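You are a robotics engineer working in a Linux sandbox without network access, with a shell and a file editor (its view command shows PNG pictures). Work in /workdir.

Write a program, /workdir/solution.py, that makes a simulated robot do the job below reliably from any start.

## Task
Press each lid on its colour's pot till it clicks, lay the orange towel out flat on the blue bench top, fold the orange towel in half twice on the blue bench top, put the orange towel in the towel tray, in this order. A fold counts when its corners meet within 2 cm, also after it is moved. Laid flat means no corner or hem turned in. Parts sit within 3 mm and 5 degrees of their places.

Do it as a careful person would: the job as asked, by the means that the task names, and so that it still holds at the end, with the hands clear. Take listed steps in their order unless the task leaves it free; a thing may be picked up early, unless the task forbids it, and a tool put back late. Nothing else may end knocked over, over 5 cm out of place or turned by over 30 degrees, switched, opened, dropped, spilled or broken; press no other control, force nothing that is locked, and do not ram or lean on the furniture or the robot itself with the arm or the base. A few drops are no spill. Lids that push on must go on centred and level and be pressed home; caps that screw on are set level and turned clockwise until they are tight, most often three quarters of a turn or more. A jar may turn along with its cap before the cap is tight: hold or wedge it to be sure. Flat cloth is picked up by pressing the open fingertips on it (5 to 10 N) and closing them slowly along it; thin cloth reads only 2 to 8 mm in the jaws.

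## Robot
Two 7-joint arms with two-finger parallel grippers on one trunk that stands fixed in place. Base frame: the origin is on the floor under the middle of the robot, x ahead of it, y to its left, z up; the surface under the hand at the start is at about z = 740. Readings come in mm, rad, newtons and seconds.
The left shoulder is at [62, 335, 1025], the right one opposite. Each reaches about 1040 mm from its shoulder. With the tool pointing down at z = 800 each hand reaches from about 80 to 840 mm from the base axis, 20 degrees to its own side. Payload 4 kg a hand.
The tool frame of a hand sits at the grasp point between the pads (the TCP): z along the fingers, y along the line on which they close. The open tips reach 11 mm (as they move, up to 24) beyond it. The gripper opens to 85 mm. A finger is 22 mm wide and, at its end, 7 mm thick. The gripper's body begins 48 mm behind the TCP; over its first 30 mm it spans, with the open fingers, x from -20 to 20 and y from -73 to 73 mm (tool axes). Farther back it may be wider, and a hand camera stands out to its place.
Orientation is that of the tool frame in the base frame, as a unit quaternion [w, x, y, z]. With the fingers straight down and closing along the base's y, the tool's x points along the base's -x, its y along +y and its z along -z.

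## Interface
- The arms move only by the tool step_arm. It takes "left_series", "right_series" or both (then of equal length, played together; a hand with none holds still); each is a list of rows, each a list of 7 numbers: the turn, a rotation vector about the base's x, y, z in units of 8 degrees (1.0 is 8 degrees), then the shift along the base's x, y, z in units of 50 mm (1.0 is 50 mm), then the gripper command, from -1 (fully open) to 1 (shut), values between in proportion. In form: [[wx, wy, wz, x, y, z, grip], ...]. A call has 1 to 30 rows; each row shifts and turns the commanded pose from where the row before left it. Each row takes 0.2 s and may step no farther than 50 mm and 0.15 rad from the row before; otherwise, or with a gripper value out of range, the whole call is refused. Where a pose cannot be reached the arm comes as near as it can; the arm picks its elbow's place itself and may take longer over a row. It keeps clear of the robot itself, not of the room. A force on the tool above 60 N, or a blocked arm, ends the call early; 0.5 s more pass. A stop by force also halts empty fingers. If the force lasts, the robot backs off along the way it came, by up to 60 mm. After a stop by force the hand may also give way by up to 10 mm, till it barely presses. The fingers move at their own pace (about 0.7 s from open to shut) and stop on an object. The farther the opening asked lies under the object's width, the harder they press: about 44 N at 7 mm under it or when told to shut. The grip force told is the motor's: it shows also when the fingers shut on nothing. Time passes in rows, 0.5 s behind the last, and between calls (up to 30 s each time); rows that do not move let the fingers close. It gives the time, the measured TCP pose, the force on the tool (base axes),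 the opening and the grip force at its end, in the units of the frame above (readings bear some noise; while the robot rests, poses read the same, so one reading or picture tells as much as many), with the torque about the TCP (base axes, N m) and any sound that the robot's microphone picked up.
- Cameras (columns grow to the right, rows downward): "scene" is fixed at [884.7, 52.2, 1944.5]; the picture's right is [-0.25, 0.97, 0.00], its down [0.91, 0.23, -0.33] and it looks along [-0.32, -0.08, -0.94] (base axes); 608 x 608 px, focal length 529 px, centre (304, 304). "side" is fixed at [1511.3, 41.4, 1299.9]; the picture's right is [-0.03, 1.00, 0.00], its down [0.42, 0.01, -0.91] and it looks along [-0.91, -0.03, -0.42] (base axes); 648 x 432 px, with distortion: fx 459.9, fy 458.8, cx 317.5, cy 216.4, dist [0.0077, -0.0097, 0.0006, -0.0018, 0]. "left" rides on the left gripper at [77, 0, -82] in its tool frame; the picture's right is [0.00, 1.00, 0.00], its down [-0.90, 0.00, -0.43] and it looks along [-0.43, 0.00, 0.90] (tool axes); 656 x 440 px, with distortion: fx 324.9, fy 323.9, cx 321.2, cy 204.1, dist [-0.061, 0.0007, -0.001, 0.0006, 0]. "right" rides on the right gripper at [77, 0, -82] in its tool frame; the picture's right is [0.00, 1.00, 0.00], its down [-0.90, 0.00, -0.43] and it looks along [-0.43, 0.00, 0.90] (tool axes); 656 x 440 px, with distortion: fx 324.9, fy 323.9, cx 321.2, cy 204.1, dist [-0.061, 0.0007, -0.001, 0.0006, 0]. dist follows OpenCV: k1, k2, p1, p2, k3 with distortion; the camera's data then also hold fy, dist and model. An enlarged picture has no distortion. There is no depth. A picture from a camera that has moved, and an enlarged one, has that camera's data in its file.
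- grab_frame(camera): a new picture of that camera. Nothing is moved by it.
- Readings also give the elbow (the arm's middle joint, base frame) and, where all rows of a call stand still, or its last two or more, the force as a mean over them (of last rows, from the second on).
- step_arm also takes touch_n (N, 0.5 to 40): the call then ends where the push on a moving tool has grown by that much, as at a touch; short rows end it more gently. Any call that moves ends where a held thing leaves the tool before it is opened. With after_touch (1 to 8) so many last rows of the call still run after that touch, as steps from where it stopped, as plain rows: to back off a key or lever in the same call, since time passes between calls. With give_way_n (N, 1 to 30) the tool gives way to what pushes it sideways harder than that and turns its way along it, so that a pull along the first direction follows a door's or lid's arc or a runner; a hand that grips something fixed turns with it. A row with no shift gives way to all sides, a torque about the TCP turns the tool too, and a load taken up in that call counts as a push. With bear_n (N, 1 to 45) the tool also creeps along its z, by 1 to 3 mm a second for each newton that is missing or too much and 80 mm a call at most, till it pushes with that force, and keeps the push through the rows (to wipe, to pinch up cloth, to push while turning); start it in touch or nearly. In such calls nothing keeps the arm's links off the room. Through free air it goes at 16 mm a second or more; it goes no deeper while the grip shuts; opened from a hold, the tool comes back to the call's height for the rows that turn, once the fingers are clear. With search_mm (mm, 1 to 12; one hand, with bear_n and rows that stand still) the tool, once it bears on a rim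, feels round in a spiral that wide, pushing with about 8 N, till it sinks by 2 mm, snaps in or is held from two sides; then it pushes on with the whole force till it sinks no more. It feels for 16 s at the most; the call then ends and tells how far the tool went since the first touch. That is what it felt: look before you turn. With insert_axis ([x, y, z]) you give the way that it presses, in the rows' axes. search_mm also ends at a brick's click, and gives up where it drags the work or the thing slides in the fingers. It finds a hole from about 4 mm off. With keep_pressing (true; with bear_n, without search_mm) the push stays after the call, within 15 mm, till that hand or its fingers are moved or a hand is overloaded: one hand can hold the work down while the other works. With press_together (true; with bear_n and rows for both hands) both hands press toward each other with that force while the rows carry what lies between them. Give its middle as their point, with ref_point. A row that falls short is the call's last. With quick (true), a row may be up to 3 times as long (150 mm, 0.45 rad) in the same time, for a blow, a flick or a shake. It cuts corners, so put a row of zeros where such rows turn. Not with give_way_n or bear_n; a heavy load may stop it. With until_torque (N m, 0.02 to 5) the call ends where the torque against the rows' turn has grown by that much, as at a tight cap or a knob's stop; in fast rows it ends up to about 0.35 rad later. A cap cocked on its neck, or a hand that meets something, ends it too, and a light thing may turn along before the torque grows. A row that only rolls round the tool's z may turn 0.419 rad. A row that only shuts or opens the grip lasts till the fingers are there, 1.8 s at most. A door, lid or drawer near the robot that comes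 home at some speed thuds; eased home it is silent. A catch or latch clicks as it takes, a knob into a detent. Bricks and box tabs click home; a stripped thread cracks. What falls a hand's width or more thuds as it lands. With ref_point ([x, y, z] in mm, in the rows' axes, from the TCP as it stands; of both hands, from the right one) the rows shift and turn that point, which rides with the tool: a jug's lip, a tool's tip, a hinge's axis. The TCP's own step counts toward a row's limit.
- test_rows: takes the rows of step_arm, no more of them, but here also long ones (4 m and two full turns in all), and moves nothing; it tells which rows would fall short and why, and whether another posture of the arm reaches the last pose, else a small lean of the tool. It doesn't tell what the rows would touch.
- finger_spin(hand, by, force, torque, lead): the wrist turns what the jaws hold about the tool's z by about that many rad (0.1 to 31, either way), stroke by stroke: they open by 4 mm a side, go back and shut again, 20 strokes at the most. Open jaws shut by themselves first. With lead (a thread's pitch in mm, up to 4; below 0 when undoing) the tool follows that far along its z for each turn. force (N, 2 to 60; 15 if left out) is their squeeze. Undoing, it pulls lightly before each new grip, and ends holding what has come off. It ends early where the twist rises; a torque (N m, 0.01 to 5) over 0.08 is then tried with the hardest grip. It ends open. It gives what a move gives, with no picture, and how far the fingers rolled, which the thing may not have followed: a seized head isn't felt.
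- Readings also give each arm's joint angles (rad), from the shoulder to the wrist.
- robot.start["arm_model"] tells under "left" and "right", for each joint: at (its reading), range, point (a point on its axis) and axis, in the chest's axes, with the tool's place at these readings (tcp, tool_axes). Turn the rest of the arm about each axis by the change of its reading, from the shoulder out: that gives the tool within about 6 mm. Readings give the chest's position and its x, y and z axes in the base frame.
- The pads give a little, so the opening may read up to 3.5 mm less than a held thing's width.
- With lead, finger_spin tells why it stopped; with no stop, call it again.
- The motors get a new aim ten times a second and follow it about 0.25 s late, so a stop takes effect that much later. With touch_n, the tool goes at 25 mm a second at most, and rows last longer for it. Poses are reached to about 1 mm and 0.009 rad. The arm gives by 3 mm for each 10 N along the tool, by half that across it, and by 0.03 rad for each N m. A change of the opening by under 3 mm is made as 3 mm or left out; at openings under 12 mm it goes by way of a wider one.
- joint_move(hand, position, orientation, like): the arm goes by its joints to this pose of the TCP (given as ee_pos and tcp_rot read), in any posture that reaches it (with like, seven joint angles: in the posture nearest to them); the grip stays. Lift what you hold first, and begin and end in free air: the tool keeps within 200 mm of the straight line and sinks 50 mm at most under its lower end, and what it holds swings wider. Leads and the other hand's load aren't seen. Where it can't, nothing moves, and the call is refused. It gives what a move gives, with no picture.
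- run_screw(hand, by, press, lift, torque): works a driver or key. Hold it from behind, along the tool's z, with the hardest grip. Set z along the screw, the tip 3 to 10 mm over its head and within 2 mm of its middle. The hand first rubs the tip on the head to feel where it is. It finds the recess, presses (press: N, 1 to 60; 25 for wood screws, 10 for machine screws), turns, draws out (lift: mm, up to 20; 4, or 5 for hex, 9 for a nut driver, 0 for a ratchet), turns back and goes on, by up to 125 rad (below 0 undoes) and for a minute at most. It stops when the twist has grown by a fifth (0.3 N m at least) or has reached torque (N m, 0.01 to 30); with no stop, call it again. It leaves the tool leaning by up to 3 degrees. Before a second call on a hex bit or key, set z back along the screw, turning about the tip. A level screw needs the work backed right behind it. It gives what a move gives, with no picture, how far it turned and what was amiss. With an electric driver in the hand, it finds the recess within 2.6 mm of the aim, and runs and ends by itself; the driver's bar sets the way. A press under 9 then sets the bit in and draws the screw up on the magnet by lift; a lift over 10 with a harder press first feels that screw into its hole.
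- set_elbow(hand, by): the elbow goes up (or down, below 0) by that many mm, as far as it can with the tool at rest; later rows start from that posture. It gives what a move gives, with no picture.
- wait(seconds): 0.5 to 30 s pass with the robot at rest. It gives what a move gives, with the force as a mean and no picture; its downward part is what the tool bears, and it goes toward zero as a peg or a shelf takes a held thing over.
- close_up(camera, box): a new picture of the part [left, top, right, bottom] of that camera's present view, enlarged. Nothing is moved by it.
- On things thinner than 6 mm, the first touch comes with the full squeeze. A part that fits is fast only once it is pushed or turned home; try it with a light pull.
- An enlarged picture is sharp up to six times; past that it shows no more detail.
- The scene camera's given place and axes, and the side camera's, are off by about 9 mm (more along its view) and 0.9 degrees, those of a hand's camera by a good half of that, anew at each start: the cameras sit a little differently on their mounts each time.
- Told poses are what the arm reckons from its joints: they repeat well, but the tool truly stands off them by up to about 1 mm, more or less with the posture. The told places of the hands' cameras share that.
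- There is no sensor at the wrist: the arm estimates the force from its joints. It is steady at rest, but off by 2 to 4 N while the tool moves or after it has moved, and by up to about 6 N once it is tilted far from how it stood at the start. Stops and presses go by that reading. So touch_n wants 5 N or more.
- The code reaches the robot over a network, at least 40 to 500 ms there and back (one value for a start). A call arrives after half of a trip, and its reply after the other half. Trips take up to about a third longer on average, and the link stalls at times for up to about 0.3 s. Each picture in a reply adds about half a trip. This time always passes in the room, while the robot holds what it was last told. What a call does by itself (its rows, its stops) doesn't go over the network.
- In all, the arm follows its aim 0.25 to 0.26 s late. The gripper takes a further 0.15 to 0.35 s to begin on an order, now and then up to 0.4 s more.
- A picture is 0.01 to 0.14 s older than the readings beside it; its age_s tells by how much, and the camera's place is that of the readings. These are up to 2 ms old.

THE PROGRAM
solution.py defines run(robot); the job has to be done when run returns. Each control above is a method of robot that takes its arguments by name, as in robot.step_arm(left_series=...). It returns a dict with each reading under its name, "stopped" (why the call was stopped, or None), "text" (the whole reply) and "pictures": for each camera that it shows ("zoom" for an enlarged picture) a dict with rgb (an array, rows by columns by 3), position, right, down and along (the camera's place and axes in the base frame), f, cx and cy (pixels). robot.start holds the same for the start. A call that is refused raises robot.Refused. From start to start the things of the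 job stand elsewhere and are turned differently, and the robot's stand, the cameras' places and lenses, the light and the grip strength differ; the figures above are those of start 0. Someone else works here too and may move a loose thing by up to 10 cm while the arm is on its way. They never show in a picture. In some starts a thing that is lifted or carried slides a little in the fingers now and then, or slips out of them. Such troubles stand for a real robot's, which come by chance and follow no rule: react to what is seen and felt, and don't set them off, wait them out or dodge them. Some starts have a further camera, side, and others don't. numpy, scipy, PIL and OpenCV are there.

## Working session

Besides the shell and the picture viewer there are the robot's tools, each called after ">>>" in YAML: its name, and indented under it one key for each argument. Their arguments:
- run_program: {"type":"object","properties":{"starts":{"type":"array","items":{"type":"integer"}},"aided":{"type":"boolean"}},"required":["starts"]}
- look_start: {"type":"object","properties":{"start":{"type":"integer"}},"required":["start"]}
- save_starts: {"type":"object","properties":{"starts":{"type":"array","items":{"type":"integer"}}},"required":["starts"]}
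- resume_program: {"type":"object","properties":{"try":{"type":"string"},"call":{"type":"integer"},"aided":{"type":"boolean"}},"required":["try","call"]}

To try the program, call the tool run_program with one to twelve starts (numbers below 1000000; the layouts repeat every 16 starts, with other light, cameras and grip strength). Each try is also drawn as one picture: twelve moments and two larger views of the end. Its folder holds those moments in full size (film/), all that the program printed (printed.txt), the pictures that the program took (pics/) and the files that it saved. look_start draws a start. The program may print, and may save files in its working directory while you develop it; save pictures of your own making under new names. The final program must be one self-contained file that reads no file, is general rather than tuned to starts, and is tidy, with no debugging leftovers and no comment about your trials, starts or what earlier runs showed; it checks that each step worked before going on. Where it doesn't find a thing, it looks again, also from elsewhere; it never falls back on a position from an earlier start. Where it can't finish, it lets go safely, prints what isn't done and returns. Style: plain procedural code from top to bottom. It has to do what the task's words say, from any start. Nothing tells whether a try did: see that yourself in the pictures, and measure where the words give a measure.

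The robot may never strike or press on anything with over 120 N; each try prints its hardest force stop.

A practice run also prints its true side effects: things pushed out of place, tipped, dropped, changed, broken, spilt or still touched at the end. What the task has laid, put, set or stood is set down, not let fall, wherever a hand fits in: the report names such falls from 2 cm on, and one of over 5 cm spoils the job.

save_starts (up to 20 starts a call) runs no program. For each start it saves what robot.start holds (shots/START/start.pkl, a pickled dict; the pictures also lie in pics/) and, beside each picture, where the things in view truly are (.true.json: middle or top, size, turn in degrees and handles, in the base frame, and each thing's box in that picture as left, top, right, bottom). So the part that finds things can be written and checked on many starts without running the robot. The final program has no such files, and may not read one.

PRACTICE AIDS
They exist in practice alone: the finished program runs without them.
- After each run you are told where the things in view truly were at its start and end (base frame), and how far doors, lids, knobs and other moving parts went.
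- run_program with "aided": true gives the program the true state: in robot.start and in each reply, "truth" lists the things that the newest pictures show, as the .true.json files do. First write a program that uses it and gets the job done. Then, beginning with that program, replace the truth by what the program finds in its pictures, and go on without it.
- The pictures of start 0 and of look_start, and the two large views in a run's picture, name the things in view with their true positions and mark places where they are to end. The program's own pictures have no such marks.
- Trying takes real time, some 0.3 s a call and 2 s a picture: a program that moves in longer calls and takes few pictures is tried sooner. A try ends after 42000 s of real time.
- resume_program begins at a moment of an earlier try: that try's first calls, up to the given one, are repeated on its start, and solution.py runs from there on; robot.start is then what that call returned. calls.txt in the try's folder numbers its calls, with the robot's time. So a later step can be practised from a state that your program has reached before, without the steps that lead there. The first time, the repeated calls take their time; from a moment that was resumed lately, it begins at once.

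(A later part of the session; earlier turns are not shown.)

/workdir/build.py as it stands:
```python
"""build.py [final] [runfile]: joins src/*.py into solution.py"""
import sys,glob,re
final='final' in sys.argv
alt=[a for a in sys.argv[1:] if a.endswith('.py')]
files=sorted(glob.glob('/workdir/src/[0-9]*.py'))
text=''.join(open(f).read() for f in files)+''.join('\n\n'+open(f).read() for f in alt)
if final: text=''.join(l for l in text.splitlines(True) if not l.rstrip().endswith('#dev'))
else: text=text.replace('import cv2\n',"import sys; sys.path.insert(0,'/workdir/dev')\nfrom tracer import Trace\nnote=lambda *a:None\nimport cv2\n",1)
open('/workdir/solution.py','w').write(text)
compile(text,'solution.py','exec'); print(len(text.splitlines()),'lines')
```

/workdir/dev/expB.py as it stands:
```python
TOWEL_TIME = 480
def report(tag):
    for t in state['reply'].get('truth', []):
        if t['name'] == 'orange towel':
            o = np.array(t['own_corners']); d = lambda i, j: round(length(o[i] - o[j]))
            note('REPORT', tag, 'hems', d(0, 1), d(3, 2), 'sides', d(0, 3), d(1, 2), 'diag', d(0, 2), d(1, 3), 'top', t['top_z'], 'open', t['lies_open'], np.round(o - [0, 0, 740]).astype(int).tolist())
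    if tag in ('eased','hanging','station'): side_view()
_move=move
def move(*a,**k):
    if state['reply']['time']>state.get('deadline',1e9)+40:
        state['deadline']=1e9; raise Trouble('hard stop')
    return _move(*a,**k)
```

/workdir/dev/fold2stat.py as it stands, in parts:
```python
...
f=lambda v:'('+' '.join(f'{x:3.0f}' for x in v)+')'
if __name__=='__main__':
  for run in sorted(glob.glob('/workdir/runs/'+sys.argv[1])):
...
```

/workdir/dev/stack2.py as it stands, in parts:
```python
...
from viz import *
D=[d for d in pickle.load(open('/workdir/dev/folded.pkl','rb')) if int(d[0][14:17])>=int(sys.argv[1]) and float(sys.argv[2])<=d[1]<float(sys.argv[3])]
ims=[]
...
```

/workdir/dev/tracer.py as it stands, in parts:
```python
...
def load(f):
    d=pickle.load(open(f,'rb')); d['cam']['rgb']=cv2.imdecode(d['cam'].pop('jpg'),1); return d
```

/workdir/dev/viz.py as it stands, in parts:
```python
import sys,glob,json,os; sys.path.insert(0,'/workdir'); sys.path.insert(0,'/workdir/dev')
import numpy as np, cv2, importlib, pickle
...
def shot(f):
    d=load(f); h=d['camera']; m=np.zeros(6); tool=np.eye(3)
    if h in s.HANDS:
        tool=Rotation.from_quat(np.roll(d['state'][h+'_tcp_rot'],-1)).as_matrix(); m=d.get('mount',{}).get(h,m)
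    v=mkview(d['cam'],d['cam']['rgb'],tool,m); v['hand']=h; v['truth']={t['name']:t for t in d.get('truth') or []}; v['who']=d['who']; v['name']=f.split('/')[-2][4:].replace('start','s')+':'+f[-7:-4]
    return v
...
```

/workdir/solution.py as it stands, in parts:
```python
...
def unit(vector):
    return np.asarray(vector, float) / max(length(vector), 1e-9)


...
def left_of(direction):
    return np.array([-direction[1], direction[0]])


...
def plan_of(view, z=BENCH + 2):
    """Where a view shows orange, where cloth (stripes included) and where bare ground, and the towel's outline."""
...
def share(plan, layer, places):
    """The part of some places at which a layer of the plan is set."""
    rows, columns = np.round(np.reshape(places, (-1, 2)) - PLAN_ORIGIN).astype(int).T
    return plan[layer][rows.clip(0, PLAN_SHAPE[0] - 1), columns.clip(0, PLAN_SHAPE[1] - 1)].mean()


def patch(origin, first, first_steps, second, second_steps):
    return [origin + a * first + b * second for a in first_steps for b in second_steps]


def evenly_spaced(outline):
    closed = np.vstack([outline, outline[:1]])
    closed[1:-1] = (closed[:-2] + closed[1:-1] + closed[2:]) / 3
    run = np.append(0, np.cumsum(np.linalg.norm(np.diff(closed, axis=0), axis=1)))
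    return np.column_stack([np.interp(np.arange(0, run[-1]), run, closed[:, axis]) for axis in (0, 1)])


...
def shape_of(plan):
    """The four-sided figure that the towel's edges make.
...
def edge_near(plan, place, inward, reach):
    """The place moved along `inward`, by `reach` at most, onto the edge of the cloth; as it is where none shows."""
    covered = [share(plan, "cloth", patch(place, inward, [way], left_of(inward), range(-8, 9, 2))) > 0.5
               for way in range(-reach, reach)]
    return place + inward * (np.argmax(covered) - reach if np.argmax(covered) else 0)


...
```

```bash
cd /workdir && cat > dev/feat.py <<'E'
import sys; sys.path.insert(0,'/workdir/dev')
from viz import *
from solution import *
D=[d for d in pickle.load(open('/workdir/dev/folded.pkl','rb'))]
cache='/workdir/dev/plans.pkl'
PL=pickle.load(open(cache,'rb')) if os.path.exists(cache) else {}
for f,m,o in D:
    if f not in PL:
        v=shot(f); p=s.plan_of(v,(740 if o[:,2].min()<744.5 else 744)+6); PL[f]={k:(cv2.imencode('.png',p[k].astype(np.uint8))[1] if k!='outline' else p[k]) for k in('orange','cloth','outline')}
pickle.dump(PL,open(cache,'wb'))
def getplan(f): return {k:(cv2.imdecode(x,0) if k!='outline' else x) for k,x in PL[f].items()}
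def feats(plan):
    sh=shape_of(plan); along=sh['along']; across=left_of(along)
    pts=evenly_spaced(plan['outline'])
    near=sh['corners'][np.argsort(sh['corners']@along)[:2]]; R,L=near[np.argsort(near@across)]
    # follow the first stripe from the crease
    hem=unit(R-L); 
    ways=np.arange(22,56); p0=L+15*hem
    pale=[1-share(plan,'orange',patch(p0,along,[w],hem,range(-4,5,2))) for w in ways]
    w0=np.average(ways,weights=np.array(pale)+1e-4); p=p0+w0*along; start=p.copy(); 
    for k in range(160):
        q=p+hem; ways=np.arange(-6,7); pale=np.array([1-share(plan,'orange',q+w*along) for w in ways])
        cl=share(plan,'cloth',q)
        if pale[4:9].mean()<.5 or not cl: break
        p=q+np.clip(np.average(ways,weights=pale),-.4,.4)*along
    crease=edge_near(plan,start-15*hem,hem,15)
    wT=(p-crease)@hem
    a=(pts-R)@along; close=pts[a<w0+8]
    W=((close-crease)@hem).max()
    c=pts[np.linalg.norm(pts-R,axis=1)<60]
    e1=c[np.argmax(c@(-along+.2*hem))]; e2=c[np.argmax(c@(hem-.2*along))]
    return sh,W,wT,w0,e2-e1,hem,along
if __name__=='__main__':
  for f,m,o in sorted(D,key=lambda d:d[1]):
    if int(f[14:17])<int(sys.argv[1]): continue
    sh,W,wT,w0,st,hem,along=feats(getplan(f))
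    print(f[14:17],f[23:26],f[-7:-4],'most %2.0f'%m,'y %2.0f x %2.0f z %2.0f'%(np.ptp(o[:,:2]@hem),np.ptp(o[:,:2]@along),np.ptp(o[:,2])),'| W %3.0f wT %3.0f sum %3.0f dif %3.0f w0 %2.0f step %3.0f %3.0f'%(W,wT,W+wT,W-wT,w0,st@hem,st@along),np.round(sh['sizes']),np.round(sh['ends']),np.round(sh['gaps']),round(sh['stray'],1))
E
python3 dev/feat.py 68
```

```text
080 124 274 most  8 y  7 x  6 z  4 | W 142 wT 137 sum 279 dif   5 w0 33 step  10   6 [206. 141.] [4. 7.] [1. 1. 4. 1.] 4.1
108 154 286 most  9 y  9 x  5 z  3 | W 142 wT 135 sum 277 dif   7 w0 33 step  12   9 [206. 141.] [13.  1.] [1. 0. 4. 2.] 1.3
108 145 319 most 10 y  8 x  6 z  3 | W 143 wT 134 sum 277 dif   9 w0 33 step  13  11 [209. 141.] [5. 5.] [1. 0. 8. 1.] 3.7
097 133 280 most 10 y 10 x  4 z  4 | W 147 wT 141 sum 288 dif   6 w0 33 step  10   7 [208. 145.] [11.  7.] [ 2.  2.  5. 10.] 3.4
108 144 282 most 11 y  9 x  6 z  3 | W 142 wT 137 sum 279 dif   5 w0 33 step  10  13 [208. 142.] [2. 1.] [2. 1. 5. 9.] 3.5
108 149 284 most 11 y 10 x  9 z  6 | W 145 wT 141 sum 286 dif   4 w0 33 step  14   5 [206. 144.] [4. 6.] [1. 0. 3. 1.] 1.9
068 105 038 most 11 y 10 x  7 z  5 | W 146 wT 138 sum 284 dif   8 w0 31 step  10   6 [207. 145.] [7. 5.] [0. 1. 5. 0.] 2.9
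097 136 287 most 12 y 10 x  6 z  4 | W 145 wT 133 sum 278 dif  12 w0 32 step  14   9 [210. 146.] [8. 4.] [1. 1. 7. 1.] 4.0
070 105 037 most 12 y 10 x  7 z  3 | W 142 wT 139 sum 281 dif   3 w0 31 step  10  10 [205. 141.] [12.  5.] [0. 2. 5. 2.] 1.5
072 105 031 most 12 y 10 x 10 z  4 | W 142 wT 140 sum 282 dif   2 w0 31 step  13  13 [204. 141.] [15.  4.] [1. 1. 7. 1.] 1.4
089 113 039 most 12 y 12 x  9 z  3 | W 144 wT 134 sum 278 dif  10 w0 33 step  13  10 [209. 143.] [0. 8.] [1. 1. 7. 1.] 3.6
069 105 037 most 13 y 12 x  8 z  4 | W 145 wT 135 sum 280 dif  10 w0 32 step  10   8 [205. 146.] [17.  3.] [2. 0. 5. 1.] 1.3
097 137 305 most 13 y  7 x 11 z  8 | W 148 wT 140 sum 287 dif   8 w0 35 step  11   7 [207. 146.] [11.  5.] [8. 0. 6. 3.] 1.4
108 149 305 most 13 y 12 x  2 z  8 | W 132 wT 124 sum 256 dif   8 w0 37 step  14   6 [206. 140.] [ 5. 16.] [7. 1. 4. 3.] 2.6
071 105 031 most 15 y 12 x  9 z  3 | W 145 wT 143 sum 288 dif   2 w0 31 step  17  12 [205. 144.] [16.  7.] [2. 2. 9. 1.] 1.3
078 105 031 most 16 y 15 x  8 z  6 | W 148 wT 140 sum 288 dif   8 w0 34 step  15  10 [203. 145.] [9. 9.] [ 3.  0. 10.  4.] 1.4
097 137 285 most 16 y 11 x 13 z  5 | W 142 wT 140 sum 282 dif   2 w0 32 step  14   6 [209. 142.] [0. 1.] [1. 1. 3. 1.] 1.2
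080 124 294 most 16 y 12 x  8 z  9 | W 146 wT 138 sum 284 dif   8 w0 33 step  12  10 [207. 144.] [5. 9.] [ 2.  1. 11.  1.] 1.5
107 140 068 most 16 y 13 x 11 z 10 | W 151 wT 144 sum 296 dif   7 w0 46 step  17  11 [211. 145.] [13. 23.] [ 2.  1. 14.  2.] 2.6
079 105 031 most 17 y 12 x 12 z  5 | W 147 wT 140 sum 287 dif   6 w0 34 step  13  14 [207. 143.] [16.  8.] [ 0.  1. 13.  5.] 1.5
105 140 058 most 17 y 17 x 11 z  8 | W 138 wT 134 sum 272 dif   4 w0 46 step  16  10 [215. 143.] [ 4. 10.] [1. 4. 4. 5.] 1.8
108 154 306 most 17 y 15 x  7 z  6 | W 137 wT 126 sum 263 dif  11 w0 35 step  14  12 [208. 143.] [ 5. 10.] [7. 4. 8. 1.] 2.1
108 144 305 most 19 y 12 x 12 z  7 | W 147 wT 144 sum 291 dif   3 w0 34 step  13  15 [199. 144.] [27.  4.] [10.  1. 10.  4.] 3.3
108 153 276 most 19 y 18 x  6 z  3 | W 141 wT 133 sum 274 dif   8 w0 33 step  19   8 [208. 140.] [21.  3.] [8. 1. 4. 3.] 1.5
108 145 339 most 19 y 15 x  9 z  6 | W 146 wT 134 sum 281 dif  12 w0 35 step  15  13 [197. 143.] [16. 13.] [ 3.  0. 12.  9.] 2.3
098 140 067 most 19 y 19 x  9 z  4 | W 147 wT 135 sum 281 dif  12 w0 48 step   5   3 [217. 145.] [10. 10.] [3. 7. 3. 1.] 1.2
108 151 357 most 20 y 15 x 15 z 14 | W 152 wT 147 sum 298 dif   5 w0 46 step  17  12 [210. 143.] [25. 25.] [ 1.  1. 13.  1.] 2.8
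108 151 337 most 20 y 20 x 10 z 11 | W 149 wT 146 sum 294 dif   3 w0 47 step   4   3 [210. 146.] [13.  9.] [2. 5. 1. 1.] 1.3
097 135 303 most 20 y 18 x 11 z  5 | W 146 wT 133 sum 279 dif  13 w0 32 step  18  17 [211. 144.] [15.  3.] [ 0.  1. 11.  3.] 3.7
105 140 036 most 20 y 20 x 11 z  9 | W 145 wT 140 sum 285 dif   5 w0 45 step  22  11 [216. 144.] [2. 0.] [2. 2. 4. 2.] 1.5
103 140 044 most 21 y 10 x  6 z 20 | W 143 wT 114 sum 257 dif  29 w0 36 step   3   3 [215. 132.] [14.  9.] [1. 2. 1. 4.] 2.4
099 140 037 most 21 y 20 x  5 z  6 | W 157 wT 140 sum 297 dif  17 w0 34 step   4   7 [215. 146.] [14. 40.] [5. 3. 9. 2.] 2.8
104 140 057 most 21 y 17 x 14 z  7 | W 145 wT 141 sum 286 dif   4 w0 46 step  18   9 [216. 147.] [5. 1.] [1. 2. 5. 6.] 1.4
097 136 528 most 21 y 18 x 12 z  6 | W 149 wT 143 sum 292 dif   6 w0 42 step  23  17 [207. 143.] [ 6. 25.] [ 2.  2. 14.  0.] 2.4
074 105 040 most 22 y 15 x 14 z  6 | W 145 wT 142 sum 287 dif   3 w0 32 step  17  17 [211. 143.] [12. 10.] [ 3.  5. 15.  5.] 1.7
080 125 320 most 22 y 21 x 13 z  9 | W 153 wT 129 sum 282 dif  25 w0 34 step  18  14 [209. 152.] [16.  9.] [ 0.  1. 12.  4.] 2.7
107 140 036 most 23 y 20 x 12 z  8 | W 147 wT 144 sum 291 dif   3 w0 45 step  20  10 [215. 145.] [1. 4.] [2. 2. 4. 1.] 1.7
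104 140 036 most 24 y 19 x 16 z 10 | W 148 wT 144 sum 292 dif   4 w0 46 step   6   5 [216. 147.] [4. 2.] [2. 3. 4. 4.] 1.2
106 140 036 most 25 y 22 x 17 z 11 | W 147 wT 141 sum 288 dif   6 w0 44 step  24  11 [216. 144.] [4. 3.] [2. 1. 5. 1.] 1.4
073 105 048 most 25 y 16 x 18 z  5 | W 148 wT 138 sum 286 dif  10 w0 33 step  20  21 [212. 144.] [ 2. 17.] [ 7.  2. 19.  1.] 1.6
097 139 441 most 26 y 22 x  8 z 24 | W 146 wT 144 sum 290 dif   2 w0 34 step   9   9 [205. 145.] [9. 9.] [2. 2. 5. 2.] 2.4
090 113 040 most 31 y 30 x  5 z  7 | W 152 wT 139 sum 291 dif  13 w0 33 step  22  10 [210. 148.] [ 8. 11.] [0. 2. 7. 2.] 3.0
080 125 339 most 31 y 28 x 14 z 11 | W 157 wT 130 sum 287 dif  27 w0 33 step  13  14 [204. 151.] [10. 20.] [ 3.  0. 16.  2.] 2.2
088 113 039 most 31 y 31 x  9 z  5 | W 145 wT 133 sum 278 dif  12 w0 31 step  11   7 [205. 143.] [13.  5.] [1. 1. 4. 1.] 1.4
097 139 464 most 32 y 21 x  8 z 25 | W 149 wT 141 sum 290 dif   8 w0 33 step  11   8 [202. 145.] [ 1. 12.] [ 4.  1. 10.  2.] 1.6
097 136 494 most 32 y 22 x  7 z 28 | W 144 wT 142 sum 286 dif   2 w0 41 step  15  15 [213. 142.] [6. 5.] [2. 1. 7. 5.] 1.3
069 105 069 most 32 y 32 x 10 z  2 | W 111 wT 108 sum 219 dif   3 w0 25 step  73  76 [183. 148.] [44. 48.] [12. 22.  1. 28.] 8.5
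072 105 070 most 33 y 17 x 28 z  4 | W 143 wT 136 sum 279 dif   7 w0 33 step  20  26 [217. 141.] [19. 16.] [ 5.  0. 22.  5.] 1.9
097 140 288 most 34 y 17 x 29 z  5 | W 148 wT 137 sum 285 dif  11 w0 32 step  21  32 [218. 142.] [24.  8.] [ 3.  1. 15.  9.] 2.8
097 134 460 most 35 y 19 x 19 z 24 | W 154 wT 137 sum 291 dif  17 w0 34 step  25  12 [208. 147.] [13. 21.] [ 0.  0. 15.  1.] 1.4
097 140 425 most 35 y 33 x 23 z  8 | W 148 wT 142 sum 290 dif   6 w0 46 step  36  23 [218. 144.] [2. 6.] [1. 3. 8. 2.] 1.9
077 105 032 most 35 y 15 x 30 z  6 | W 147 wT 137 sum 284 dif   9 w0 36 step  18  31 [222. 142.] [20. 17.] [ 4.  0. 22.  3.] 1.4
097 143 363 most 36 y 23 x 25 z  6 | W 148 wT 145 sum 293 dif   3 w0 34 step  24  28 [212. 143.] [32. 17.] [ 7.  1. 25.  8.] 2.0
108 146 348 most 37 y 26 x 21 z 22 | W 144 wT 141 sum 285 dif   3 w0 42 step   6   6 [217. 141.] [ 5. 17.] [ 7.  1. 10.  8.] 3.0
087 113 052 most 37 y 31 x 22 z 10 | W 145 wT 136 sum 281 dif   9 w0 32 step  24  25 [212. 143.] [5. 9.] [ 3.  1. 19.  3.] 3.6
108 155 322 most 38 y 35 x 29 z  6 | W 153 wT 144 sum 297 dif   9 w0 43 step  37  19 [217. 146.] [ 1. 11.] [ 4.  3. 12.  2.] 2.3
108 146 327 most 40 y 27 x 12 z 29 | W 145 wT 139 sum 283 dif   6 w0 42 step  23   8 [214. 144.] [9. 1.] [2. 1. 5. 0.] 1.3
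097 142 397 most 41 y 33 x 28 z  6 | W 152 wT 133 sum 285 dif  19 w0 33 step  28  34 [215. 147.] [27. 13.] [ 1.  1. 20.  4.] 3.6
097 143 342 most 41 y 36 x 21 z  6 | W 155 wT 147 sum 302 dif   7 w0 34 step  38  25 [206. 147.] [ 0. 14.] [ 2.  2. 13.  1.] 2.6
097 134 440 most 42 y 42 x 14 z  5 | W 151 wT 135 sum 286 dif  16 w0 34 step  23   7 [206. 146.] [ 4. 10.] [0. 1. 8. 3.] 1.3
097 141 426 most 47 y 42 x 26 z  3 | W 154 wT 147 sum 301 dif   7 w0 47 step  43  24 [224. 147.] [ 5. 24.] [ 2.  7. 14.  5.] 4.9
071 105 067 most 48 y 34 x 33 z  3 | W 152 wT 145 sum 297 dif   8 w0 41 step  36  35 [222. 148.] [ 1. 19.] [ 8.  5. 26.  4.] 5.7
080 122 354 most 50 y 47 x 16 z 14 | W 161 wT 154 sum 315 dif   7 w0 43 step  23  13 [208. 153.] [ 3. 19.] [ 1.  1. 13.  1.] 2.2
080 122 336 most 51 y 50 x 12 z 14 | W 158 wT 151 sum 309 dif   7 w0 43 step  29  11 [211. 151.] [11. 16.] [1. 1. 6. 1.] 2.0
075 105 040 most 53 y 42 x 34 z  4 | W 155 wT 149 sum 303 dif   6 w0 42 step  41  35 [219. 149.] [ 7. 18.] [10.  6. 24.  5.] 6.1
```

```bash
cd /workdir && cat > solution.py <<'E'
import sys,time; sys.path.insert(0,'/workdir/dev')
from tracer import Trace
def run(robot):
    print('begin',time.time()); robot.wait(seconds=5); print('end',time.time())
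E
grep -h "pinched right" runs/108_start1{44,50,52,45,54}/trace.txt | tail -30 | grep -v "w [123]\." 
```

```text
## pinched right [ 371. -169.] w 7.1 g 20.8 lean 6 twist 180
## pinched right [601. -70.] w 6.0 g 21.7 lean 0 twist -7
## pinched right [525. -40.] w 4.0 g 19.0 lean 0 twist -38
## pinched right [ 372. -170.] w 6.4 g 23.1 lean 6 twist -180
## pinched right [ 517. -170.] w 0.0 g 31.4 lean 2 twist 179
## pinched right [ 517. -170.] w 0.0 g 31.4 lean 2 twist 179
## pinched right [ 509. -161.] w 0.0 g 31.8 lean 6 twist 179
## pinched right [ 509. -161.] w 0.0 g 31.0 lean 6 twist 179
## pinched right [ 374. -230.] w 7.2 g 21.7 lean 6 twist 180
## pinched right [ 372. -119.] w 5.3 g 32.1 lean 6 twist 180
## pinched right [464.  20.] w 4.0 g 31.8 lean 0 twist -90
## pinched right [ 418. -181.] w 4.8 g 20.5 lean 6 twist 180
```

>>> run_program:
  starts: [144]
  aided: true

```text
start 144: the program ran to its end; ended at 6 s after 1 calls; force stops 0; side effects: none; picture: runs/109_start144/film.png
truly, at the start (base frame, mm): red pot lid middle [600.0, -494.0, 746.0], turned -144.0 degrees; yellow pot lid middle [489.0, -548.0, 746.0], turned -126.0 degrees; green pot lid middle [332.0, -488.0, 746.0], turned 11.0 degrees; purple pot lid middle [433.0, -651.0, 746.0], turned 5.0 degrees; orange towel middle [563.0, -28.0, 757.0], its own corners [[536.0, -58.0, 741.0], [634.0, -135.0, 743.0], [642.0, -44.0, 741.0], [527.0, 131.0, 741.0]], 31% lying open; blue bench top top [680.0, -100.0, 740.0], turned -90.0 degrees; tray top [636.0, 304.0, 744.0], turned -97.0 degrees; towel tray middle [636.0, 304.0, 757.0], turned -97.0 degrees
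truly, at the end (base frame, mm): red pot lid middle [600.0, -494.0, 746.0], turned -144.0 degrees; yellow pot lid middle [489.0, -548.0, 746.0], turned -126.0 degrees; green pot lid middle [332.0, -488.0, 746.0], turned 11.0 degrees; purple pot lid middle [433.0, -651.0, 746.0], turned 5.0 degrees; orange towel middle [563.0, -28.0, 757.0], its own corners [[536.0, -58.0, 741.0], [634.0, -135.0, 743.0], [642.0, -44.0, 741.0], [527.0, 131.0, 741.0]], 31% lying open; blue bench top top [680.0, -100.0, 740.0], turned -90.0 degrees; tray top [636.0, 304.0, 744.0], turned -97.0 degrees; towel tray middle [636.0, 304.0, 757.0], turned -97.0 degrees
begin 1798866206.5426652
end 1798866209.1227326
```

>>> run_program:
  starts: [145]
  aided: true

```text
start 145: the program ran to its end; ended at 6 s after 1 calls; force stops 0; side effects: none; picture: runs/110_start145/film.png
truly, at the start (base frame, mm): red pot lid middle [498.0, -451.0, 746.0], turned -143.0 degrees; yellow pot lid middle [761.0, -437.0, 746.0], turned 164.0 degrees; green pot lid middle [372.0, -310.0, 746.0], turned 126.0 degrees; purple pot lid middle [460.0, -353.0, 746.0], turned -104.0 degrees; orange towel middle [543.0, 25.0, 758.0], its own corners [[528.0, -24.0, 741.0], [603.0, -65.0, 762.0], [643.0, 60.0, 741.0], [446.0, 154.0, 741.0]], 26% lying open; blue bench top top [680.0, 50.0, 740.0], turned -90.0 degrees; tray top [537.0, 434.0, 744.0], turned -109.0 degrees; towel tray middle [537.0, 434.0, 757.0], turned -109.0 degrees
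truly, at the end (base frame, mm): red pot lid middle [498.0, -451.0, 746.0], turned -143.0 degrees; yellow pot lid middle [761.0, -437.0, 746.0], turned 164.0 degrees; green pot lid middle [372.0, -310.0, 746.0], turned 126.0 degrees; purple pot lid middle [460.0, -353.0, 746.0], turned -104.0 degrees; orange towel middle [543.0, 25.0, 758.0], its own corners [[528.0, -24.0, 741.0], [603.0, -65.0, 762.0], [643.0, 60.0, 741.0], [446.0, 154.0, 741.0]], 26% lying open; blue bench top top [680.0, 50.0, 740.0], turned -90.0 degrees; tray top [537.0, 434.0, 744.0], turned -109.0 degrees; towel tray middle [537.0, 434.0, 757.0], turned -109.0 degrees
begin 1798866231.9972725
end 1798866234.8047829
```

```bash
cd /workdir; cat runs/109*/printed.txt runs/110*/printed.txt
```

```text
begin 1798866206.5426652
end 1798866209.1227326
begin 1798866231.9972725
end 1798866234.8047829
```

```bash
cd /workdir && python3 build.py dev/expB.py; for f in runs/{08,09,10}*/trace.txt; do grep -H -E "^## (slack|pinched|layers)" $f; done | awk -F'trace.txt:' '{print substr($1,6,12),$2}' | grep -A2 slack | grep -v '^--' | cut -c1-130 | awk '/slack/{print; getline a; print "      " a; if (a ~ /slack/) {getline b; print "      " b}}' | head -90
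```

```text
1696 lines
080_start112 ## slack [('left', 2.8, 11.7)]
      080_start112 ## pinched right [ 375. -135.] w 1.6 g 28.1 lean 11 twist 180
080_start113 ## slack [('left', 3.3, 14.3)]
      080_start113 ## pinched left [558.  68.] w 3.3 g 29.8 lean 0 twist 139
080_start113 ## slack [('left', 2.4, 12.3)]
      080_start113 ## pinched right [377. -92.] w 2.4 g 29.6 lean 11 twist -180
080_start114 ## slack [('right', 7.0, 8.3)]
      080_start114 ## pinched right [534. 144.] w 4.8 g 44.9 lean 0 twist -2
080_start115 ## slack [('right', 3.1, 4.8)]
      080_start115 ## pinched right [577. 142.] w 2.5 g 33.8 lean 0 twist 13
080_start115 ## slack [('right', 2.8, 5.9)]
      080_start115 ## pinched right [513. 114.] w 2.5 g 33.6 lean 0 twist 180
080_start115 ## slack [('left', 2.8, 9.1)]
      080_start115 ## pinched left [416. -54.] w 2.5 g 34.0 lean 0 twist 177
080_start116 ## slack [('right', 6.0, 9.6)]
      080_start116 ## pinched right [518. -55.] w 4.8 g 26.8 lean 0 twist -139
080_start122 ## slack [('left', 2.9, 3.5), ('right', 3.2, 3.2)]
      080_start122 ## pinched left [490.   6.] w 2.3 g 22.1 lean 24 twist -173
080_start122 ## slack [('right', 2.9, 1.9)]
      080_start122 ## pinched right [673. -41.] w 2.3 g 21.7 lean 0 twist -5
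080_start122 ## slack [('left', 2.9, 3.2)]
      080_start122 ## pinched left [ 559. -199.] w 2.3 g 21.7 lean 6 twist -179
080_start122 ## slack [('left', 2.9, 7.0), ('right', 2.9, 1.9)]
      080_start122 ## pinched left [616.  29.] w 2.3 g 22.0 lean 4 twist 180
080_start124 ## slack [('right', 6.3, 3.9), ('left', 3.0, 5.6)]
      080_start124 ## slack [('right', 5.5, 15.0)]
      080_start124 ## slack [('right', 5.5, 14.8)]
080_start124 ## slack [('left', 5.5, 14.3)]
      080_start124 ## slack [('left', 5.9, 13.3)]
      080_start124 ## pinched left [572. -24.] w 5.5 g 20.9 lean 6 twist 90
080_start125 ## slack [('left', 3.2, 11.8)]
      080_start125 ## pinched left [ 713. -119.] w 2.9 g 34.7 lean 18 twist -19
080_start125 ## slack [('right', 2.9, 4.7)]
      080_start125 ## pinched right [586. -83.] w 2.3 g 34.6 lean 0 twist -178
080_start125 ## slack [('left', 2.9, 5.3), ('right', 2.9, 5.8)]
      080_start125 ## pinched left [603. -69.] w 2.3 g 34.7 lean 4 twist 180
080_start125 ## slack [('left', 2.3, 11.3)]
      080_start125 ## pinched right [ 417. -260.] w 7.2 g 22.5 lean 8 twist -180
080_start125 ## slack [('right', 4.0, 11.8)]
      080_start125 ## pinched right [656. 227.] w 2.9 g 35.2 lean 26 twist -154
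080_start126 ## slack [('right', 2.9, 4.5)]
      080_start126 ## pinched right [ 589. -153.] w 2.3 g 28.4 lean 0 twist -7
080_start126 ## slack [('left', 2.3, 7.3)]
      080_start126 ## pinched left [493. -80.] w 2.0 g 28.9 lean 0 twist 134
080_start126 ## slack [('right', 3.6, 4.2)]
      080_start126 ## pinched right [634.  55.] w 3.2 g 23.2 lean 0 twist 9
080_start126 ## slack [('left', 2.9, 4.4)]
      080_start126 ## pinched left [ 462. -204.] w 2.3 g 28.9 lean 0 twist 179
080_start126 ## slack [('right', 4.0, 3.3)]
      080_start126 ## pinched right [ 487. -328.] w 2.9 g 27.3 lean 0 twist -10
080_start126 ## slack [('left', 2.0, 5.5)]
      080_start126 ## pinched left [ 410. -318.] w 1.6 g 28.7 lean 8 twist -170
081_start113 ## slack [('right', 3.9, 4.5)]
      081_start113 ## pinched right [ 380. -120.] w 3.3 g 29.6 lean 8 twist -90
082_start113 ## slack [('right', 3.9, 7.2)]
      082_start113 ## pinched right [ 380. -120.] w 3.6 g 29.5 lean 8 twist -90
083_start113 ## slack [('right', 2.4, 13.4)]
      083_start113 ## pinched right [ 380. -120.] w 2.4 g 29.9 lean 0 twist -90
083_start113 ## slack [('left', 3.6, 11.3)]
      083_start113 ## pinched left [376. 173.] w 3.3 g 29.8 lean 3 twist 90
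084_start113 ## slack [('right', 2.7, 10.6)]
      084_start113 ## pinched right [ 380. -120.] w 2.7 g 29.3 lean 3 twist -90
085_start113 ## slack [('right', 4.5, 3.4)]
      085_start113 ## pinched right [ 380. -120.] w 3.6 g 30.0 lean 11 twist -90
086_start113 ## slack [('left', 2.4, 12.9)]
      086_start113 ## pinched left [379. 177.] w 2.4 g 29.6 lean 11 twist 90
087_start113 ## slack [('right', 3.6, 9.6)]
      087_start113 ## pinched right [ 377. -124.] w 2.7 g 29.4 lean 6 twist 180
090_start113 ## slack [('right', 3.6, 6.7)]
      090_start113 ## pinched right [ 377. -119.] w 2.7 g 25.6 lean 6 twist 180
091_start113 ## slack [('right', 3.3, 4.9)]
      091_start113 ## pinched right [ 380. -120.] w 2.7 g 29.6 lean 6 twist 90
091_start113 ## slack [('left', 5.7, 5.5)]
      091_start113 ## pinched left [378. 176.] w 3.9 g 29.9 lean 6 twist -90
092_start113 ## slack [('right', 5.1, 5.6)]
      092_start113 ## pinched right [ 380. -120.] w 4.5 g 20.0 lean 6 twist 90
097_start131 ## slack [('left', 3.1, 2.6)]
      097_start131 ## pinched left [399. -66.] w 2.3 g 21.6 lean 0 twist -176
097_start133 ## slack [('left', 2.3, 14.9)]
      097_start133 ## pinched right [ 376. -169.] w 4.6 g 36.9 lean 6 twist -180
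097_start134 ## slack [('left', 3.5, 5.9)]
      097_start134 ## pinched left [564. -70.] w 3.2 g 34.0 lean 0 twist 7
097_start134 ## slack [('right', 2.4, 5.8)]
      097_start134 ## pinched right [467. -60.] w 1.9 g 41.9 lean 0 twist -138
097_start134 ## slack [('left', 1.3, 3.9)]
      097_start134 ## pinched left [ 613. -200.] w 1.3 g 41.9 lean 24 twist 179
097_start134 ## slack [('right', 3.2, 4.0)]
      097_start134 ## pinched right [ 535. -106.] w 2.4 g 41.8 lean 0 twist 170
097_start134 ## slack [('right', 4.0, 14.9), ('left', 2.4, 12.4)]
      097_start134 ## pinched right [ 376. -166.] w 3.2 g 41.9 lean 6 twist 180
```

```bash
cd /workdir && awk '/^33[0-9] /||/^34[0-2] /{p=1} /^343 /{p=0} p' runs/108_start152/trace.txt | cut -c1-150 | grep -v REPORT | head -80; python3 dev/jaws.py 4 108_start152:335,336 108_start150:342,343 108_start144:256,257 108_start145:293,294 2>&1 | tail -3; cat dev/jaws.py
```

```text
330 grab view_from<snap<take_edges<fold_again camer=left
## undisturbed 1.0
## undisturbed 1.0
## edge was [ 373.6 -229.2]
## edge is [ 373.6 -230.2]
331 step touch_down<take_edges left_=2 right=2 t=617.1 real=1468
     l [565.2, -198.6, 779.0] F=[1.0, 2.1, -0.5] w=38.5 g=0.1 q=[0.7, 1.2, -0.1, 0.6, -0.1, 1.2, 0.7]
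     r [374.1, -218.8, 775.6] F=[-0.6, -2.0, 0.6] w=55.1 g=0.1 q=[0.4, 0.6, 0.2, 2.2, -0.3, 0.4, 0.0]
332 step touch_down<take_edges left_=4 right=4 touch=6 t=618.8 real=1473
     l [565.7, -198.8, 765.7] F=[1.9, 1.7, -0.4] w=38.5 g=0.5 q=[0.7, 1.2, -0.1, 0.6, -0.1, 1.2, 0.7]
     r [374.0, -219.4, 761.7] F=[-0.9, -1.3, 2.2] w=55.1 g=0.1 q=[0.4, 0.6, 0.1, 2.3, -0.4, 0.3, 0.1]
     !! stopped in row 4 (right hand): the force on the tool changed by as much as was asked; the commanded pose now lies on the row's line, as far al
     towel [[366, -231, 743], [366, 64, 741], [360, 66, 742], [359, -230, 750]] open=0.51 top=754.0
333 step take_edges<fold_again left_=18 right=18 bear_=10 t=623.1 real=1494
     l [551.0, -203.8, 766.6] F=[4.9, 1.7, 9.3] w=3.2 g=14.2 q=[0.7, 1.2, -0.1, 0.6, -0.1, 1.2, 0.7]
     r [375.2, -193.3, 765.9] F=[-0.7, -4.0, 10.4] w=7.9 g=25.3 q=[0.3, 0.6, 0.0, 2.2, -0.4, 0.3, 0.1]
     towel [[370, -195, 742], [371, 62, 741], [365, 65, 742], [366, -197, 758]] open=0.47 top=760.0
334 step ease_up<take_edges left_=6 right=6 t=624.9 real=1504
     l [547.3, -202.9, 770.8] F=[1.7, 0.8, -0.3] w=2.5 g=11.2 q=[0.7, 1.2, -0.1, 0.6, -0.1, 1.2, 0.7]
     r [373.9, -193.8, 775.8] F=[-1.2, -1.3, -0.2] w=7.2 g=22.1 q=[0.3, 0.6, 0.0, 2.2, -0.4, 0.3, 0.1]
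     towel [[370, -193, 751], [372, 63, 741], [366, 66, 742], [365, -197, 768]] open=0.47 top=768.0
## slack [('left', 2.5, 11.2)]
335 step tighten<ease_up left_=10 t=627.9 real=1517
     l [546.9, -202.6, 770.5] F=[1.4, 1.3, -0.6] w=2.2 g=38.9 q=[0.7, 1.2, -0.1, 0.6, -0.1, 1.2, 0.7]
## pinched right [ 374. -230.] w 7.2 g 21.7 lean 6 twist 180
## pinched left [ 568. -203.] w 2.2 g 38.9 lean 12 twist 82
336 step take_edges<fold_again left_=3 right=3 t=629.1 real=1522
     l [546.9, -202.3, 795.9] F=[1.3, 1.0, -0.2] w=2.2 g=39.0 q=[0.7, 1.2, -0.1, 0.6, -0.1, 1.2, 0.7]
     r [373.7, -193.6, 795.6] F=[-0.6, 0.6, -1.2] w=7.2 g=21.5 q=[0.4, 0.5, 0.1, 2.2, -0.4, 0.4, 0.0]
     towel [[369, -193, 771], [372, 63, 741], [366, 66, 742], [365, -197, 788]] open=0.47 top=788.0
337 grab side_view<report<take_edges<fold_again camer=side
338 step snap<holds_all_layers right=1 t=630.0 real=1527
     r [373.9, -193.6, 795.5] F=[-0.6, 0.6, -1.2] w=7.2 g=21.4 q=[0.4, 0.5, 0.1, 2.2, -0.4, 0.4, 0.0]
     towel [[370, -193, 771], [372, 63, 741], [366, 66, 742], [365, -197, 787]] open=0.47 top=788.0
339 grab view_from<snap<holds_all_layers<take_edges camer=right
## layers right 7.2 0.0
340 step snap<holds_all_layers left_=1 t=631.1 real=1532
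     l [546.6, -202.4, 795.2] F=[1.3, 1.0, -0.2] w=2.2 g=38.8 q=[0.7, 1.2, -0.1, 0.6, -0.1, 1.2, 0.7]
341 grab view_from<snap<holds_all_layers<take_edges camer=left
## layers left 2.2 0.0
342 step carry<lay_doubled left_=14 right=14 t=635.1 real=1554
     l [539.1, -310.7, 1020.1] F=[1.7, 3.2, 0.1] w=2.2 g=38.6 q=[0.9, 0.9, -0.1, 0.6, 0.0, 1.1, 0.7]
     r [369.2, -269.1, 1048.3] F=[-0.8, 0.1, -0.7] w=7.2 g=21.9 q=[1.5, -0.3, 0.6, 2.2, 0.8, 1.1, -1.4]
     towel [[573, -385, 811], [453, -280, 741], [364, -292, 765], [365, -273, 1038]] open=0.15 top=1046.0
    d=pickle.load(open(f,'rb')); d['cam']['rgb']=cv2.imdecode(d['cam'].pop('jpg'),1); return d
                  ~~~~^^^^^^^^
FileNotFoundError: [Errno 2] No such file or directory: '/workdir/runs/108_start152/shot_335.pkl'
"""jaws.py cols RUN:n ... : the jaws' part of hand pictures"""
import sys; sys.path.insert(0,'/workdir/dev')
from viz import *
import glob
cols=int(sys.argv[1]); ims=[]
for item in sys.argv[2:]:
    run,ns=item.split(':'); run=sorted(glob.glob('/workdir/runs/*'+run))[-1]
    for n in ns.split(','):
        d=load(f'{run}/shot_{int(n):03d}.pkl'); im=np.ascontiguousarray(d['cam']['rgb'][...,::-1]); cx=int(d['cam']['cx'])
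        im=cv2.resize(im[170:410,cx-120:cx+120],(480,480),interpolation=cv2.INTER_CUBIC); cv2.putText(im,run.split('start')[-1]+':'+n+' w '+str(d['state'][d['camera']+'_gripper_width']),(4,16),0,.6,(0,255,255),2); ims.append(im)
grid(ims,cols)
```

```bash
cd /workdir && for s in 144 145 146 149 150 151 152 153 154 155; do n=$(grep -B1 "^## layers right" runs/108_start$s/trace.txt | head -1 | cut -d' ' -f1); echo -n "108_start$s:$n "; done > /tmp/a; python3 dev/jaws.py 4 $(cat /tmp/a) 097_start136:473 2>&1 | tail -1;  python3 dev/jaws.py 4 $(cat /tmp/a); cat dev/latch.py | head -30
```

```text
import glob,re,numpy as np
rows=[]
for f in sorted(glob.glob('/workdir/runs/0[2-9]*/trace.txt')):
    L=open(f).read().split('\n'); calls=[]; pt=None
    for l in L:
        m=re.match(r'(\d+) step (\S+) (.*) t=([\d.]+)',l)
        if m: calls.append(dict(n=int(m[1]),who=m[2],opt=m[3],t=float(m[4]),h={}))
        m=re.match(r'     ([lr]) \[(.*?)\] F=\[(.*?)\] w=([\d.]+) g=([\d.]+)',l)
        if m and calls: calls[-1]['h'][m[1]]=(float(m[4]),float(m[5]),float(m[3].split(',')[2]))
    for i,c in enumerate(calls):
        if c['who'].startswith('ease_up') and i>1:
            p=calls[i-1]
            for h in c['h']:
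                if h in p['h']:
                    later=[d['h'][h][:2] for d in calls[i+1:i+4] if h in d['h']]
                    rows.append((f[14:-10],c['n'],h,p['who'].split('<')[0][:6],'bear' in p['opt'],len(p['h']),round(p['t']-calls[i-2]['t'],1),p['h'][h],c['h'][h][:2],later[-1] if later else None))
print(len(rows))
for r in rows:
    if r[0]>='038': print(*r)
```

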